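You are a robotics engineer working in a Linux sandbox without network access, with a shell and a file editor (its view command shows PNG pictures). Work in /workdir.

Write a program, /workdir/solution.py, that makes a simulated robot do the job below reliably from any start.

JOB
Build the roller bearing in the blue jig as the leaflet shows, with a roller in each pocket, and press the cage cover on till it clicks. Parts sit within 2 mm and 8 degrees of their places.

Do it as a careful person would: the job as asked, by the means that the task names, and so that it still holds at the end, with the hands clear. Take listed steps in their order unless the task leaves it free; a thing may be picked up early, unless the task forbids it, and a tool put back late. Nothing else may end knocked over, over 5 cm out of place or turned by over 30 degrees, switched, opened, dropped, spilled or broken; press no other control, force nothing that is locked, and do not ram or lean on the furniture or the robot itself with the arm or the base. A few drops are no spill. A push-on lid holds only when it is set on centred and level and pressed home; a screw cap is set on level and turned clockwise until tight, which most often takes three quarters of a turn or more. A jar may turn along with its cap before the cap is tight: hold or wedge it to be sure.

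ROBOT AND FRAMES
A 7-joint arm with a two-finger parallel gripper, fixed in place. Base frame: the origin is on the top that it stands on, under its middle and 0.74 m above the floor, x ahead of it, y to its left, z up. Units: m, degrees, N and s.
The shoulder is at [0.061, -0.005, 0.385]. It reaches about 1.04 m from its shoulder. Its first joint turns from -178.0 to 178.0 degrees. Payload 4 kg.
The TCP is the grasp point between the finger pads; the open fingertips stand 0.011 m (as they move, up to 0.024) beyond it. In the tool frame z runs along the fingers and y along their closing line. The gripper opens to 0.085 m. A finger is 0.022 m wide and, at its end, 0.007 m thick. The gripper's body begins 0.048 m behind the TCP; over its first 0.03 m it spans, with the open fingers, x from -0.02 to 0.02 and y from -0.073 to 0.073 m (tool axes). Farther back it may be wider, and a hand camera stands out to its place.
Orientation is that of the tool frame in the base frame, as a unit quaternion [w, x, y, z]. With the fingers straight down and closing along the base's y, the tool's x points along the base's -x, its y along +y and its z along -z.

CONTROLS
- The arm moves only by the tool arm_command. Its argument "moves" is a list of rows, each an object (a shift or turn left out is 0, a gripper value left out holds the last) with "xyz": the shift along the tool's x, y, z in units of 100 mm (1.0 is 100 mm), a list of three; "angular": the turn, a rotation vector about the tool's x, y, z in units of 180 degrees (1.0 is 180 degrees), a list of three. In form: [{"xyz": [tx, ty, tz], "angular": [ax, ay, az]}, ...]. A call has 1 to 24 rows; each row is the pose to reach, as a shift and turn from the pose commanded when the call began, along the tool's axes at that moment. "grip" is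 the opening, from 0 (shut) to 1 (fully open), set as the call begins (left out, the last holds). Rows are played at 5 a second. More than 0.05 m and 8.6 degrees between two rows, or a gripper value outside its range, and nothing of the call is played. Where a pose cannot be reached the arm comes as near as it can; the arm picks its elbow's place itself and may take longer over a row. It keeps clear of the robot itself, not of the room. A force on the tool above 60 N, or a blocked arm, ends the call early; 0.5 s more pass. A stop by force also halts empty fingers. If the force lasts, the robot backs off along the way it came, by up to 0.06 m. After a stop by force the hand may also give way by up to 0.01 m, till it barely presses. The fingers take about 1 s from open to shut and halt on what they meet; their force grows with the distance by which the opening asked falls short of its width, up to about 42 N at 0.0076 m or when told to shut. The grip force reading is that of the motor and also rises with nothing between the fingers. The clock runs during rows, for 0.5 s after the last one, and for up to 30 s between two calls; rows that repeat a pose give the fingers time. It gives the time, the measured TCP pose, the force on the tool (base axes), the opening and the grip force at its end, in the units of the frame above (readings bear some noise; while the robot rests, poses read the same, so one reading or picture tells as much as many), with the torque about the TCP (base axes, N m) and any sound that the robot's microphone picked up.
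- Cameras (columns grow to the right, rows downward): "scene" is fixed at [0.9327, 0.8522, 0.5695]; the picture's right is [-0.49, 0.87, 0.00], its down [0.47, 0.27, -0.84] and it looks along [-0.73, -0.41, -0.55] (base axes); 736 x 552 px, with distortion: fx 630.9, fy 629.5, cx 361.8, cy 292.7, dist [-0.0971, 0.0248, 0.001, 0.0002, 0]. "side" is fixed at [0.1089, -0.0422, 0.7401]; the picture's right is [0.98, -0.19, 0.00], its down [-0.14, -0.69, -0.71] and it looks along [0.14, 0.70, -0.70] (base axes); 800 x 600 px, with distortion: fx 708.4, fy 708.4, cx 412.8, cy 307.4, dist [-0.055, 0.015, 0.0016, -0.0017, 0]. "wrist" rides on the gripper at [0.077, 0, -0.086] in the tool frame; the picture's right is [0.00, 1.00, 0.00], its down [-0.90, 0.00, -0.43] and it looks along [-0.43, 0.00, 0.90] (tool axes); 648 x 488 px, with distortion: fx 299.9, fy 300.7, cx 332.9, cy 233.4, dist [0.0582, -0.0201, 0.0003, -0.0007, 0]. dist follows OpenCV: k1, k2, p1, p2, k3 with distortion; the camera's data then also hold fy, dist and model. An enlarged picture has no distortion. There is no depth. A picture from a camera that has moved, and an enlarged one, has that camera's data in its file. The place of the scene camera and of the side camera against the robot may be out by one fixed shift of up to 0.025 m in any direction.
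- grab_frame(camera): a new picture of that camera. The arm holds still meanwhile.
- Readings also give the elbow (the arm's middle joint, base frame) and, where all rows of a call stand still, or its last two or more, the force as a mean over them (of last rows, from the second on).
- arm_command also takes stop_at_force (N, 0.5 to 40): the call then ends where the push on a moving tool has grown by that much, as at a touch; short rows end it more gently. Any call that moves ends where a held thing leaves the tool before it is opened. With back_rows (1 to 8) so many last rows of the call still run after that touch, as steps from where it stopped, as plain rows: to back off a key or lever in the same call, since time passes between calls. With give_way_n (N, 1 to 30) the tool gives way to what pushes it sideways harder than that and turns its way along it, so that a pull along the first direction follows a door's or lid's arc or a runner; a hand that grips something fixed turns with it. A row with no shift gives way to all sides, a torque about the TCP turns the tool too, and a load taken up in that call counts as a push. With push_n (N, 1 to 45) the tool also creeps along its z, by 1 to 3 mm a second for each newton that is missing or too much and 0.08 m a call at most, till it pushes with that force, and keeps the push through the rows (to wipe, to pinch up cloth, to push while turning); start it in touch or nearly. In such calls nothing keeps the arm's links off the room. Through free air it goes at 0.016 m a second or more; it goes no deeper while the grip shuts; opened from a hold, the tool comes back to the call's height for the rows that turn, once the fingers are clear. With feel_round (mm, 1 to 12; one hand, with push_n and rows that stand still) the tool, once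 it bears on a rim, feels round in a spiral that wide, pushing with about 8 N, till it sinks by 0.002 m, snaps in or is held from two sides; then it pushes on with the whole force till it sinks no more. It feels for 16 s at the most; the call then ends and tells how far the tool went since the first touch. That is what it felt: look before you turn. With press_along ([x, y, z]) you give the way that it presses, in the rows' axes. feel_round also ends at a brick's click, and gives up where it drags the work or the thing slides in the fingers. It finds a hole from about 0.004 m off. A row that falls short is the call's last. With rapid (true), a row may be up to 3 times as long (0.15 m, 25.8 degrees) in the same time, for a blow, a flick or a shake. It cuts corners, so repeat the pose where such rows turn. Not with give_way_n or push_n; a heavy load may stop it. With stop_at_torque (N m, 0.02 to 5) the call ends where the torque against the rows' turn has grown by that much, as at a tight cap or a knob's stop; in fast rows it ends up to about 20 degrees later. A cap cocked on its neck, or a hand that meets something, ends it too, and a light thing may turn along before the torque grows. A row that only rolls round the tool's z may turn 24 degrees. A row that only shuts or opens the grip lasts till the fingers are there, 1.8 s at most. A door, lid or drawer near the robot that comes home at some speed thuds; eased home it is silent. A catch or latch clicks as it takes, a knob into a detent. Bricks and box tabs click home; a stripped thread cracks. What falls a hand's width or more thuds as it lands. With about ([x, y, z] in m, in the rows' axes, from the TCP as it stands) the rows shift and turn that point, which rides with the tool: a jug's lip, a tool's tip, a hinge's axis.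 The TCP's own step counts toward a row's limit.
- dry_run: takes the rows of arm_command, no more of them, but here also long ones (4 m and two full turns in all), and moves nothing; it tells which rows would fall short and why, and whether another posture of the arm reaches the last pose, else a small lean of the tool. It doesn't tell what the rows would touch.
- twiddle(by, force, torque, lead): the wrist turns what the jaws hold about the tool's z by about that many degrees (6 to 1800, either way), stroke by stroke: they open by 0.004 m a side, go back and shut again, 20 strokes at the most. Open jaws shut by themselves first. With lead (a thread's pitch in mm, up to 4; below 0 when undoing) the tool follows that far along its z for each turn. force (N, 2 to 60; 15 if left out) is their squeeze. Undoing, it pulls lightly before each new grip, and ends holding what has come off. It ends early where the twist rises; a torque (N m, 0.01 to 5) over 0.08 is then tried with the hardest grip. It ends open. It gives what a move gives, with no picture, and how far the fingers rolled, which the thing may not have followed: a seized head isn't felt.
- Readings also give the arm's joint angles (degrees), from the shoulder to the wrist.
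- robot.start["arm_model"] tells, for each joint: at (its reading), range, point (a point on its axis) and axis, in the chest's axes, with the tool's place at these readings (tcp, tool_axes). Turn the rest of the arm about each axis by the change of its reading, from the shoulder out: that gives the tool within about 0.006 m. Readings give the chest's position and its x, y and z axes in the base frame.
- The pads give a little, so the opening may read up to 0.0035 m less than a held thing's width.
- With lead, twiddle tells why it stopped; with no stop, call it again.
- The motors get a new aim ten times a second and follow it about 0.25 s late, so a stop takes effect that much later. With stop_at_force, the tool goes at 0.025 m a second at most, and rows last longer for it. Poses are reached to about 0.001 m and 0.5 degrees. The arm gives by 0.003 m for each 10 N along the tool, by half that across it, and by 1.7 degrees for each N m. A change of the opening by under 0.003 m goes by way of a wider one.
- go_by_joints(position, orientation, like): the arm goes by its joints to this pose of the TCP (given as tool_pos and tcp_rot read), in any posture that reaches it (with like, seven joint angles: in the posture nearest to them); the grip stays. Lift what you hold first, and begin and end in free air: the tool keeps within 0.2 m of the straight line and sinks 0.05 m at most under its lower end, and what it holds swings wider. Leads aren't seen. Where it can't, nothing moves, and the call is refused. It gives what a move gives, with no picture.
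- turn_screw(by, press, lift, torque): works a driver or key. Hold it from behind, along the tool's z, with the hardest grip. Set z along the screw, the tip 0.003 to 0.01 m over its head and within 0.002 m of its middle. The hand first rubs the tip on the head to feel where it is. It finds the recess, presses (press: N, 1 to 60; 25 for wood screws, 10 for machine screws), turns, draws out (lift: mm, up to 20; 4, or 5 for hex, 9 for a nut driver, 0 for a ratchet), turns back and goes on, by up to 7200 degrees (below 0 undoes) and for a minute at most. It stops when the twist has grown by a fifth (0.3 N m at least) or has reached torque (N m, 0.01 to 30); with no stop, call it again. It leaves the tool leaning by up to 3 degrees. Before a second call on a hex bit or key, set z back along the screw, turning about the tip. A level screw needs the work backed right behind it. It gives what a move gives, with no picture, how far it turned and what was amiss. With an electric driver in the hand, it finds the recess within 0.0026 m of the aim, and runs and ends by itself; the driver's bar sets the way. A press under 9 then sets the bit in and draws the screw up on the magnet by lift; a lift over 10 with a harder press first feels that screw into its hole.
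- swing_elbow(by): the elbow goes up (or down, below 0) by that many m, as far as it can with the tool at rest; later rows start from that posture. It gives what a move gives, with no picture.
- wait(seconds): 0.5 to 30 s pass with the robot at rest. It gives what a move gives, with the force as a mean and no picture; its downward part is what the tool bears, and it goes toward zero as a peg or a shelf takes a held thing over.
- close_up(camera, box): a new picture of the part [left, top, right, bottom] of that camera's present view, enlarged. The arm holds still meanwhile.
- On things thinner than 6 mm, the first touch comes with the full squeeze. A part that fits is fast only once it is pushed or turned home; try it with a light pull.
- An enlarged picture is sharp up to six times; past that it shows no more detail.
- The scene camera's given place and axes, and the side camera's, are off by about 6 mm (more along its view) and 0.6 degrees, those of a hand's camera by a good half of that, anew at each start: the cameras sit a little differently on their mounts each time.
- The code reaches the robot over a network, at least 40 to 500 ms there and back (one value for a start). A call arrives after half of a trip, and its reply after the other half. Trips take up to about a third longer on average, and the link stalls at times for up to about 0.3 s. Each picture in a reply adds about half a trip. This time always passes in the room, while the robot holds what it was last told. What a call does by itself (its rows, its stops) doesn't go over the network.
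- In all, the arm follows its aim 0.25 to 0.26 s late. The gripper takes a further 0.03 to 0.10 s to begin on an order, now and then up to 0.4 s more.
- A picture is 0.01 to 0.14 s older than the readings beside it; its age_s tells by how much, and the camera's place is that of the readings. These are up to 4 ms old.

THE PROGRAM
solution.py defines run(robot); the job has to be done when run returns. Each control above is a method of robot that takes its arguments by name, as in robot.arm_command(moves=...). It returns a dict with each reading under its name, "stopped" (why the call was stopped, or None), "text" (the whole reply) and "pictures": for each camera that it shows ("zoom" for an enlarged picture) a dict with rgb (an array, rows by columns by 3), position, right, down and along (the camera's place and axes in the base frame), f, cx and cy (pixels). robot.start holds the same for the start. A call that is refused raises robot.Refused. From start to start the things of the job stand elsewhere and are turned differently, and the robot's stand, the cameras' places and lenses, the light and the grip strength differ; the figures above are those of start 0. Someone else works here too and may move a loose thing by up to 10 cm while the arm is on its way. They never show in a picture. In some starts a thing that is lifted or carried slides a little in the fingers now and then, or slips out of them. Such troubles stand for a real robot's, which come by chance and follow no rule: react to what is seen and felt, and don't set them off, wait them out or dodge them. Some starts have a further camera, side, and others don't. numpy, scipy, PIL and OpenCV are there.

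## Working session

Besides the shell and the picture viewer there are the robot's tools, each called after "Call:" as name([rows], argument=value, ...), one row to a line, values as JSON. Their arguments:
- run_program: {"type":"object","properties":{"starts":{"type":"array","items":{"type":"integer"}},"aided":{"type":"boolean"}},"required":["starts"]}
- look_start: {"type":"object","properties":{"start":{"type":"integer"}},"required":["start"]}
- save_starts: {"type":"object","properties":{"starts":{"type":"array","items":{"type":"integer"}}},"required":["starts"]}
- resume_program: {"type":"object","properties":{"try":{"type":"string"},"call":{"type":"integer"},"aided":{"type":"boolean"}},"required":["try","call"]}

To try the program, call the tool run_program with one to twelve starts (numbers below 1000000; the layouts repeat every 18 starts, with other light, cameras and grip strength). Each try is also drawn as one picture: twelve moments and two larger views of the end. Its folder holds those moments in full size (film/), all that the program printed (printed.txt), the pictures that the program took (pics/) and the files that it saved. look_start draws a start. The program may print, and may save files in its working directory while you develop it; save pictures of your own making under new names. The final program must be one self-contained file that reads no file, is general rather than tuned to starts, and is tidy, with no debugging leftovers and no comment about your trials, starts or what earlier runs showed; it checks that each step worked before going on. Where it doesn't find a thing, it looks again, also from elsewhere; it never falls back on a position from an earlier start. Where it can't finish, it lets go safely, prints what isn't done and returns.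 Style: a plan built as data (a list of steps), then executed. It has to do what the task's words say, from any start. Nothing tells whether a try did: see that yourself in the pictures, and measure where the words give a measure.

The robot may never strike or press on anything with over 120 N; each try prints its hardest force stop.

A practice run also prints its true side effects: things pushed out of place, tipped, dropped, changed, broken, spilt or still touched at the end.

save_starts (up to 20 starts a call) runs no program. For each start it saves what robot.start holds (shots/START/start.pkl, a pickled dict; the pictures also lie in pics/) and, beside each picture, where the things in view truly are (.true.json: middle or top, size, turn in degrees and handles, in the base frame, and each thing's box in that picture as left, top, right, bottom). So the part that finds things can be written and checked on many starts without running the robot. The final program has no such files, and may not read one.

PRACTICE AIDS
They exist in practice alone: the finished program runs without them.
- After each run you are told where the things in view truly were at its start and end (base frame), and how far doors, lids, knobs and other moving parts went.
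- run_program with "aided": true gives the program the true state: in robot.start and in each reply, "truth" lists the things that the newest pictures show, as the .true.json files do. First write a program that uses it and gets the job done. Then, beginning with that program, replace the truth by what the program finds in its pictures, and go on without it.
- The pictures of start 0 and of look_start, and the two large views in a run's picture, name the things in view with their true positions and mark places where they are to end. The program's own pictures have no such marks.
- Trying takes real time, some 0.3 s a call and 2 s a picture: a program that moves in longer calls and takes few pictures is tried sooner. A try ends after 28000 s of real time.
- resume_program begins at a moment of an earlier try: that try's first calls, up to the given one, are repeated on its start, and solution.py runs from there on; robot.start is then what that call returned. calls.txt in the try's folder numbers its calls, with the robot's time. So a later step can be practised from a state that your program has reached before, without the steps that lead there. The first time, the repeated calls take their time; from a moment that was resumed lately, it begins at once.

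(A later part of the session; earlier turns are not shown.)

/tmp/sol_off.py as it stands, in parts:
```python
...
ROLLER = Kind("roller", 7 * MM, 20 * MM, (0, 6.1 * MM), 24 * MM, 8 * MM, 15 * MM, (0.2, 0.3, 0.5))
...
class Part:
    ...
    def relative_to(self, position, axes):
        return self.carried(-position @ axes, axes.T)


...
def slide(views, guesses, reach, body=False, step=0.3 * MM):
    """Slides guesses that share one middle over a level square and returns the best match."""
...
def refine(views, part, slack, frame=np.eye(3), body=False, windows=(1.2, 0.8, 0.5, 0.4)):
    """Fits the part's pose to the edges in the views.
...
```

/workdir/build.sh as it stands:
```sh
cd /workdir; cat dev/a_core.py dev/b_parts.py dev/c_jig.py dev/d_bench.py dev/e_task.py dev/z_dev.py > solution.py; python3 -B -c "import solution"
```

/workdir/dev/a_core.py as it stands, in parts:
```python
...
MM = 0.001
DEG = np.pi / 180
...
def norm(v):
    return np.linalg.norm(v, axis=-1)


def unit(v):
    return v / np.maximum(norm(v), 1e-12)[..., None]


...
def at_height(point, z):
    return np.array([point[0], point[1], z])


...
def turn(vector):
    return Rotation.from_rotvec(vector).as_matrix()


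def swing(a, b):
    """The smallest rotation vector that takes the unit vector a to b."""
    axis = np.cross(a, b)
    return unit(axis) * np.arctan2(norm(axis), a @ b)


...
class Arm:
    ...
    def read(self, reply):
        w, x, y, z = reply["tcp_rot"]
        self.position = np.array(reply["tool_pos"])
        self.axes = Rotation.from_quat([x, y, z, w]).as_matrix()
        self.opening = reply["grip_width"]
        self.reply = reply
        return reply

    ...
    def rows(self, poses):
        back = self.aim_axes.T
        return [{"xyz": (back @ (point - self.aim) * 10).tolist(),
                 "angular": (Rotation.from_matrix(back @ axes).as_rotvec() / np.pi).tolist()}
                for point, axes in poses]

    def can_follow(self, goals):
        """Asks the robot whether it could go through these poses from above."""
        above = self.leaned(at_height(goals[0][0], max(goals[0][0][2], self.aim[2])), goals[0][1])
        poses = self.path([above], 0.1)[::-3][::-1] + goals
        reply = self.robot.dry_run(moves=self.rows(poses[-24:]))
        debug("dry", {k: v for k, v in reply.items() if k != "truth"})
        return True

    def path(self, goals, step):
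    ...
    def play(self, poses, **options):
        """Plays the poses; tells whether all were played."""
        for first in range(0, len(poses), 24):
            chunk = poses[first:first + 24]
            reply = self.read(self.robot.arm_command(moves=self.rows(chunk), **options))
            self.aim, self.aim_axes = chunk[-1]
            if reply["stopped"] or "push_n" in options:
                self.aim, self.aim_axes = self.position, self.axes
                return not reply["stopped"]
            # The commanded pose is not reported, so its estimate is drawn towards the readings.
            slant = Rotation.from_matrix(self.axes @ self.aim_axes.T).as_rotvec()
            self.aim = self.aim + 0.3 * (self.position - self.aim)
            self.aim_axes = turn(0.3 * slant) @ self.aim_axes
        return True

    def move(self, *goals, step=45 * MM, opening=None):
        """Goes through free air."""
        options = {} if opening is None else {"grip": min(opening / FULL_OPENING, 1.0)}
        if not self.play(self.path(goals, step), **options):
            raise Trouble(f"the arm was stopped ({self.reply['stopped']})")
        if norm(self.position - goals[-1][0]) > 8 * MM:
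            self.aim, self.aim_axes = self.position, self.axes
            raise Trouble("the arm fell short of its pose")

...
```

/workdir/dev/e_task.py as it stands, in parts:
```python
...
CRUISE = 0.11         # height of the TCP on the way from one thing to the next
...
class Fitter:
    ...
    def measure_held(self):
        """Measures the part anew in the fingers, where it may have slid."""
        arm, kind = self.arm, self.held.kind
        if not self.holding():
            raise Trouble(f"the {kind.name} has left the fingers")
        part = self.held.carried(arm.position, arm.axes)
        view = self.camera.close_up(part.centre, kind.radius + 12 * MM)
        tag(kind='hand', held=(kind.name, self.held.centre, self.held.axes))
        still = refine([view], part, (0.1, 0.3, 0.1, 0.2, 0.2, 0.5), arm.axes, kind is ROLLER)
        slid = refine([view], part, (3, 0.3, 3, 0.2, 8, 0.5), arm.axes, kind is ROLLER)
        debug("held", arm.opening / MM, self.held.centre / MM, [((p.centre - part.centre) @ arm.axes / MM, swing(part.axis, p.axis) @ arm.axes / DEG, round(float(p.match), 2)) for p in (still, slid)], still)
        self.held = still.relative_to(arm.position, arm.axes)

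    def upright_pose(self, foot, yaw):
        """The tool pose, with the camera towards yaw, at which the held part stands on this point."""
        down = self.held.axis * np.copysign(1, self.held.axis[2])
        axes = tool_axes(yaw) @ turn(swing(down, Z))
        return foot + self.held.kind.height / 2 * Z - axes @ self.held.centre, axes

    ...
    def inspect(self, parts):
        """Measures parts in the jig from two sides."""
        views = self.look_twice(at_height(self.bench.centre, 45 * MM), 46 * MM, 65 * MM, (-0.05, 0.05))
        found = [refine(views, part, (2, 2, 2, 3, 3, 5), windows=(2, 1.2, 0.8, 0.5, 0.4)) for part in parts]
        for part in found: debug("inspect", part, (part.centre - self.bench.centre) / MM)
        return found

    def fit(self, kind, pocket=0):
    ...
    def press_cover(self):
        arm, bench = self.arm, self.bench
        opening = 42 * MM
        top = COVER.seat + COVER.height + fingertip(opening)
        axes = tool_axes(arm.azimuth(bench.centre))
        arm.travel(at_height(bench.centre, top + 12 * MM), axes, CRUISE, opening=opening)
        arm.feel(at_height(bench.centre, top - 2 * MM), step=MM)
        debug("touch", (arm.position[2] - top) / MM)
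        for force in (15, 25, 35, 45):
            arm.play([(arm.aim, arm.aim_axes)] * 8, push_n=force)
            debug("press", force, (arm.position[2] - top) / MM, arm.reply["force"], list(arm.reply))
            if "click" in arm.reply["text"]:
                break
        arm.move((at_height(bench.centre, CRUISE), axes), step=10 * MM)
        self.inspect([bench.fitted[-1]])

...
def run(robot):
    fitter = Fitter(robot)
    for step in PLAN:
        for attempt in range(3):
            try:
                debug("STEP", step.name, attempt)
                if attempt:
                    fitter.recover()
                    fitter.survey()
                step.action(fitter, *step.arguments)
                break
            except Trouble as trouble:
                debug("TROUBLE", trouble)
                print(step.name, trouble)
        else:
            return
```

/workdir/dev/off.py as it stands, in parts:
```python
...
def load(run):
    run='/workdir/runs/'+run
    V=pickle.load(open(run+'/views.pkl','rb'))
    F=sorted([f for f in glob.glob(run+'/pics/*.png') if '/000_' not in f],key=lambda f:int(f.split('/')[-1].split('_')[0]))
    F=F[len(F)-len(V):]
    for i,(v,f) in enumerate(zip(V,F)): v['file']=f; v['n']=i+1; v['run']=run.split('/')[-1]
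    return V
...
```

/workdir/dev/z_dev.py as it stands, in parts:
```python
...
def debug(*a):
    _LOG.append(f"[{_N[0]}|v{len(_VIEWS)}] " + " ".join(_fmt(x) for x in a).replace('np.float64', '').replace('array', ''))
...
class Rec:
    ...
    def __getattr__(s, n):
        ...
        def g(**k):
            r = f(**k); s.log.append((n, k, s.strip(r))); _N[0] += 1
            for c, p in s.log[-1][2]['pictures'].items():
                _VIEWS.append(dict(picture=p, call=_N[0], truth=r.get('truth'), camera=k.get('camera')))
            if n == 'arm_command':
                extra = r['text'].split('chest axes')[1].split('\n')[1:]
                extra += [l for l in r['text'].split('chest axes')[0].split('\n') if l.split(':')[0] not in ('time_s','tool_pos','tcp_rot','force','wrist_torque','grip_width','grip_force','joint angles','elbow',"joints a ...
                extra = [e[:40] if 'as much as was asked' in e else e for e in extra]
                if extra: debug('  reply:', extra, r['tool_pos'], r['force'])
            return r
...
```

View /tmp/a.png

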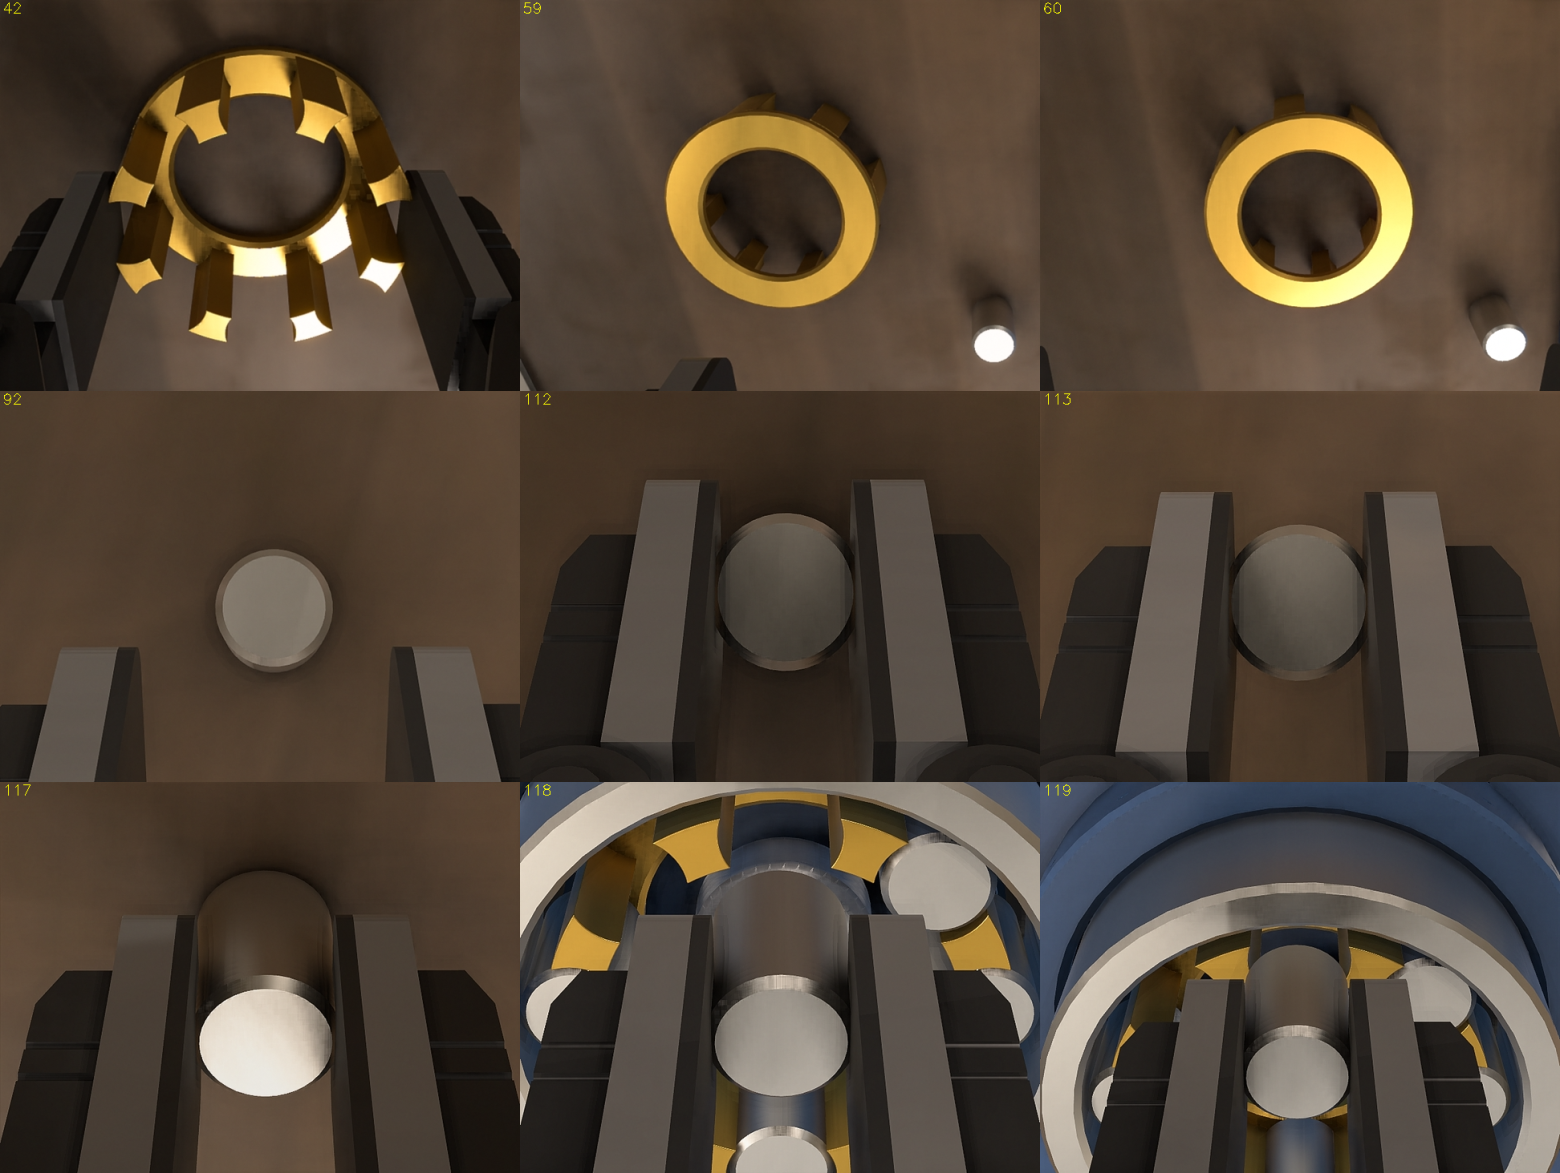

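```bash
cd /workdir; python3 - <<'E'
import pickle,numpy as np
L=pickle.load(open('runs/007_start9/log.pkl','rb'))
for i in (104,106,107,108):
    n,k,r=L[i]; print(i,n,len(k.get('moves',[])),r['time_s'],r['tool_pos'],r['grip_width'],r['grip_force'],r['force'])
print([np.round(m['xyz'],2).tolist() for m in L[107][1]['moves']])
L=pickle.load(open('runs/007_start1/log.pkl','rb'))
print(L[377][2]['text'][-260:], [k for k in L[377][2]])
E
grep -h "heard" runs/007*/debug.txt | cut -c1-200; grep -A14 "STEP lay the cover" runs/007_start0/debug.txt | grep "best\|lowered" | cut -c1-200; grep -h "lowered" runs/007*/debug.txt | cut -d' ' -f3- | tr '\n' ';'; echo; grep -h " held " runs/007*/debug.txt | grep -v reply| sed 's/<.*//' | awk -F'\\)\\], ' '{print}' | python3 -c "
import sys,re
for l in sys.stdin:
    v=[float(x) for x in re.findall(r'-?\d+\.\d*',l.split('held')[1])]
    if len(v)>=18 and (max(map(abs,v[11:14]))>.4 or v[10]<.7): print(l[:12],v[:4],v[10],v[11:18])"
```

```text
104 arm_command 1 154.8 [0.4068, -0.0308, 0.0362] 0.0568 13.9 [0.3, -0.1, -0.1]
106 arm_command 5 157.1 [0.406, -0.0304, 0.0726] 0.0568 13.6 [-0.3, 0.7, -1.4]
107 arm_command 8 159.9 [0.3496, -0.1846, 0.0968] 0.0508 0.1 [-0.6, 0.2, 0.2]
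108 arm_command 1 161.3 [0.3496, -0.1845, 0.0968] 0.066 0.0 [-0.1, -0.2, 0.4]
[[0.0, -0.0, -0.36], [-0.08, 0.26, -0.36], [-0.15, 0.52, -0.36], [-0.23, 0.78, -0.36], [-0.3, 1.05, -0.37], [-0.38, 1.31, -0.37], [-0.45, 1.57, -0.37], [-0.45, 1.57, -0.27]]
t position: [0.0, -0.0001, 0.3848]
chest axes: [[1.0, 0.0, 0.0], [0.0, 1.0, 0.0], [0.0, 0.0, 1.0]]
heard: snap
stopped in row 14: the force on the tool changed by as much as was asked; the commanded pose now lies on the row's line, as far along as the tool got ['stopped', 'text', 'time_s', 'tool_pos', 'tcp_rot', 'force', 'wrist_torque', 'grip_width', 'grip_force', 'joint angles', 'elbow', "joints allow a turn about the tool's z of", 'chest position', 'chest axes', 'heard', 'stopped in row 14', 'truth', 'pictures']
[375|v131]   reply: ['heard: snap', 'stopped in row 15: the force on the tool'] [0.1998, 0.5063, 0.0727] [0.9, -0.1, 1.0]
[377|v131]   reply: ['heard: snap', 'stopped in row 14: the force on the tool'] [0.3998, -0.1839, 0.0726] [0.5, 0.0, 1.4]
[355|v125] best pose 4.78 Grip(cost=(4.570796326794897), width=0.0582, yaw=(0.39269908169872464), tilt=(0.5235987755982988), low=-0.002, ahead=(-0.00202072594216369))
[367|v129] lowered [ 0.34 -0.59 -0.75] [-0.1, 0.0, 1.2] 3.85
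[ 0.05 -0.   -0.65] [0.0, 0.5, -2.9] 0.00;[-0.34  0.65 -0.12] [0.6, 0.2, 0.4] 9.76;[-0.79 -0.17 -0.31] [0.8, 0.8, -0.3] 13.62;[1.35 0.84 0.29] [-0.8, -0.2, -0.5] 12.14;[-0.1   0.19 -0.69] [0.5, -0.9, 2.6] 12.95;[-0.02  0.6  -0.18] [-0.1, -0.6, -0.2] 12.50;[ 0.49 -0.24 -0.31] [0.0, 0.1, 0.9] 14.01;[-1.72  1.41  8.09] [-0.2, -0.5, 0.1] 12.25;[ 0.4  -0.02 -0.34] [0.3, 1.0, -0.1] 12.77;[-0.32 -0.49 -0.74] [0.6, -0.7, -0.2] 12.89;[ 0.   -0.67 -0.61] [1.9, 1.7, -2.2] 2.73;[ 0.34 -0.59 -0.75] [-0.1, 0.0, 1.2] 3.85;[-0.83 -0.3  -0.68] [0.6, 0.0, -3.4] 0.00;[ 0.21 -0.1  -0.22] [0.0, -0.1, -1.0] 9.31;[-0.45  1.28 -0.69] [-0.2, -1.1, 0.4] 12.16;[-0.13 -0.38 -0.72] [-1.1, -0.5, 0.9] 13.08;[ 0.49  0.77 -0.88] [0.8, -0.5, -0.5] 12.57;[ 0.4   0.17 -0.63] [-0.3, 0.2, 0.5] 13.22;[-0.   -0.61 -0.54] [0.4, 0.0, 0.6] 12.85;[ 0.23 -0.23 -0.72] [-0.5, 0.4, 0.9] 12.96;[-0.2  -0.09 -0.96] [1.9, 0.1, 2.2] 12.99;[ 0.17  0.21 -0.04] [0.3, -0.3, -0.9] 12.11;[-0.19 -0.25 -1.74] [-0.4, 0.3, -1.8] 2.80;[-0.13 -0.43 -0.64] [-0.1, -0.2, 0.1] 2.80;[-0.42 -0.35 -0.19] [1.1, 0.2, -3.3] 0.00;[-0.21 -0.92 -0.2 ] [0.7, 0.2, 1.2] 9.25;[-0.05 -0.47 -0.61] [-0.6, 0.0, 3.7] 12.30;[-0.92  0.76 -1.07] [0.3, 0.8, -1.4] 11.31;[ 0.64 -0.05 -0.51] [-0.2, 0.5, -0.2] 13.71;[ 0.26  0.12 -0.62] [0.1, -0.8, 1.6] 11.60;[ 0.24  0.83 -0.62] [0.2, -0.4, 2.8] 13.19;[ 0.15  2.16 10.25] [0.1, 0.9, 0.9] 13.62;[ 0.06 -0.38 -0.8 ] [-0.2, 0.8, 1.6] 12.26;[0.29 0.05 0.79] [-0.3, 0.4, -2.6] 0.00;
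[135|v54] he [14.1, -1.94, -0.13, 25.11] 0.55 [-0.11, 0.03, 0.65, -0.02, -6.35, -0.02, 0.98]
[273|v99] he [14.0, 1.81, 0.05, 26.17] 0.86 [-0.58, -0.01, 0.8, 0.02, -0.27, -0.0, 0.92]
[364|v128] h [58.1, -8.68, -0.03, 18.0] 0.64 [0.77, 0.13, -0.86, 0.0, 2.16, -0.0, 0.56]
[277|v99] he [14.3, -7.27, -0.0, 25.91] 0.91 [-0.21, -0.08, 0.48, 0.0, -0.03, 0.0, 0.91]
[301|v107] h [14.0, 1.03, 0.15, 24.13] 0.31 [-0.54, -0.22, -0.3, 0.02, -3.57, -0.01, 0.49]
[319|v112] h [14.1, 0.08, -0.11, 26.84] 0.89 [-0.35, 0.0, 0.52, -0.0, -0.02, -0.0, 0.9]
[111|v46] he [14.0, 1.07, 0.17, 26.61] 0.92 [-0.39, 0.04, 0.57, -0.09, 0.03, -0.0, 0.94]
[136|v54] he [14.4, -7.87, -0.0, 27.61] 0.82 [-0.77, 0.2, 1.55, 0.03, 0.2, 0.0, 0.87]
[209|v78] he [14.0, 0.11, 0.23, 25.74] 0.94 [-0.48, 0.02, 0.69, -0.06, 0.03, -0.0, 0.94]
[232|v86] he [14.0, 4.51, 0.25, 25.32] 0.98 [-0.4, -0.05, 0.59, 0.1, 0.11, 0.0, 0.98]
[298|v113] h [13.4, -1.07, 0.55, 22.4] 0.28 [0.01, -0.02, -1.2, -0.03, 1.12, -0.01, 0.91]
[316|v118] h [13.7, 0.02, 0.37, 26.74] 0.72 [-0.36, -0.05, 0.49, 0.05, -0.1, -0.0, 0.83]
```

View /workdir/runs/007_start0/film.png

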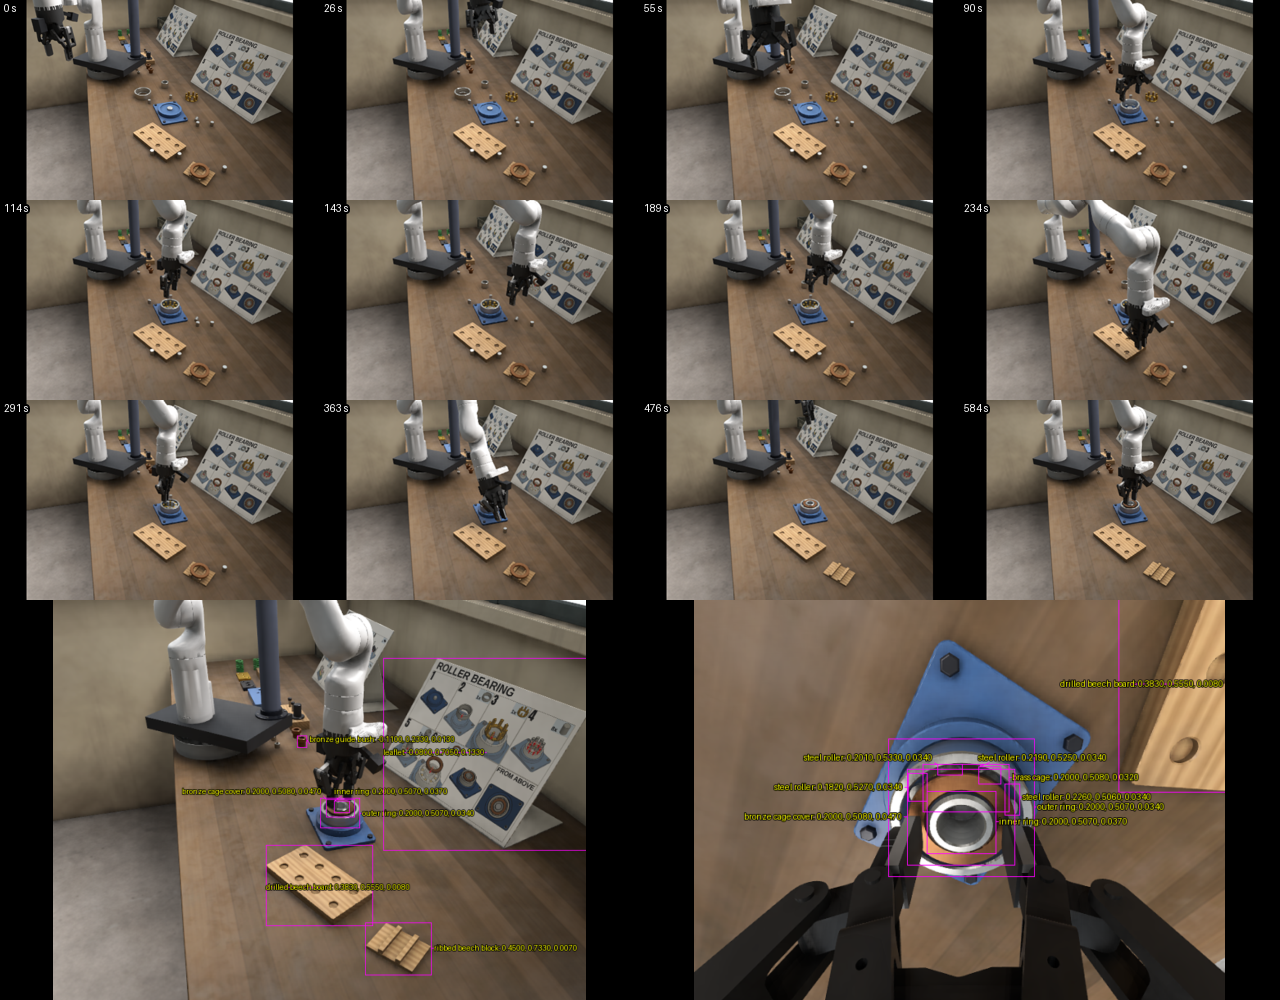

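```bash
cd /workdir; python3 - <<'E'
p='dev/a_core.py'; s=open(p).read()
s=s.replace('''        reply = self.robot.dry_run(moves=self.rows(poses[-24:]))
        debug("dry", {k: v for k, v in reply.items() if k != "truth"})
        return True
''','''        return "every row is in reach" in self.robot.dry_run(moves=self.rows(poses[-24:]))["text"]
''')
s=s.replace('''                return not reply["stopped"]
            # The commanded pose is not reported, so its estimate is drawn towards the readings.
            slant = Rotation.from_matrix(self.axes @ self.aim_axes.T).as_rotvec()
            self.aim = self.aim + 0.3 * (self.position - self.aim)
            self.aim_axes = turn(0.3 * slant) @ self.aim_axes
        return True
''','''                return not reply["stopped"]
        return True

    def settle(self):
        """Lets the arm come to rest."""
        for _ in range(6):
            before = self.position
            self.read(self.robot.wait(seconds=0.5))
            if norm(self.position - before) < 0.8 * MM:
                break
        # The commanded pose is not reported, so its estimate is drawn towards the readings.
        slant = Rotation.from_matrix(self.axes @ self.aim_axes.T).as_rotvec()
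        self.aim = self.aim + 0.3 * (self.position - self.aim)
        self.aim_axes = turn(0.3 * slant) @ self.aim_axes
''')
s=s.replace('''        if norm(self.position - goals[-1][0]) > 8 * MM:''','''        self.settle()
        if norm(self.position - goals[-1][0]) > 8 * MM:''')
open(p,'w').write(s)

p='dev/e_task.py'; s=open(p).read()
a=s.index('        slid = refine([view], part'); b=s.index('    def upright_pose')
s=s[:a]+'''        tipped = [replace(part, axes=turn(by * DEG * arm.axes[:, 1]) @ part.axes) for by in range(-24, 25, 2)]
        guess = slide([view], tipped, 8 * MM, kind is ROLLER)
        sight = unit(guess.centre - view.position)
        starts = [part] + [replace(guess, centre=guess.centre + by * MM * sight) for by in (0, 3, 6)]
        slid = max((refine([view], start, (3, 0.3, 3, 0.2, 8, 2), arm.axes, kind is ROLLER) for start in starts),
                   key=lambda fit: fit.match)
        debug("held", arm.opening / MM, self.held.centre / MM, [((p.centre - part.centre) @ arm.axes / MM, swing(part.axis, p.axis) @ arm.axes / DEG, round(float(p.match), 2)) for p in (still, slid)], still)
        part = slid if slid.match > still.match + 0.2 else still
        if part is slid: debug("SLID", slid)
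        self.held = part.relative_to(arm.position, arm.axes)

'''+s[b:]
a=s.index('        debug("touch"'); b=s.index('        self.inspect([bench.fitted[-1]])')
s=s[:a]+'''        debug("touch", (arm.position[2] - top) / MM, arm.reply.get("heard"))
        for force in (15, 25, 35, 45):
            clicked = arm.reply.get("heard")
            arm.play([(arm.aim, arm.aim_axes)] * 8, push_n=force)
            debug("press", force, (arm.position[2] - top) / MM, arm.reply["force"])
            if clicked or arm.reply.get("heard"):
                break
        arm.play([(arm.position + 10 * MM * Z, axes)])
        arm.move((at_height(bench.centre, CRUISE), axes), step=10 * MM)
'''+s[b:]
s=s.replace("for attempt in range(3):","for attempt in range(4):")
open(p,'w').write(s)
p='dev/z_dev.py'; s=open(p).read()
s=s.replace('''            if n == 'arm_command':''','''            if n == 'dry_run' and 'every row is in reach' not in r['text']: debug('DRY', r['text'][:300])
            if n in ('arm_command', 'wait'):''').replace("'tcp_rot','force',","'tcp_rot','force','mean force',")
open(p,'w').write(s)
E
sh build.sh
```

```text
(no output)
```

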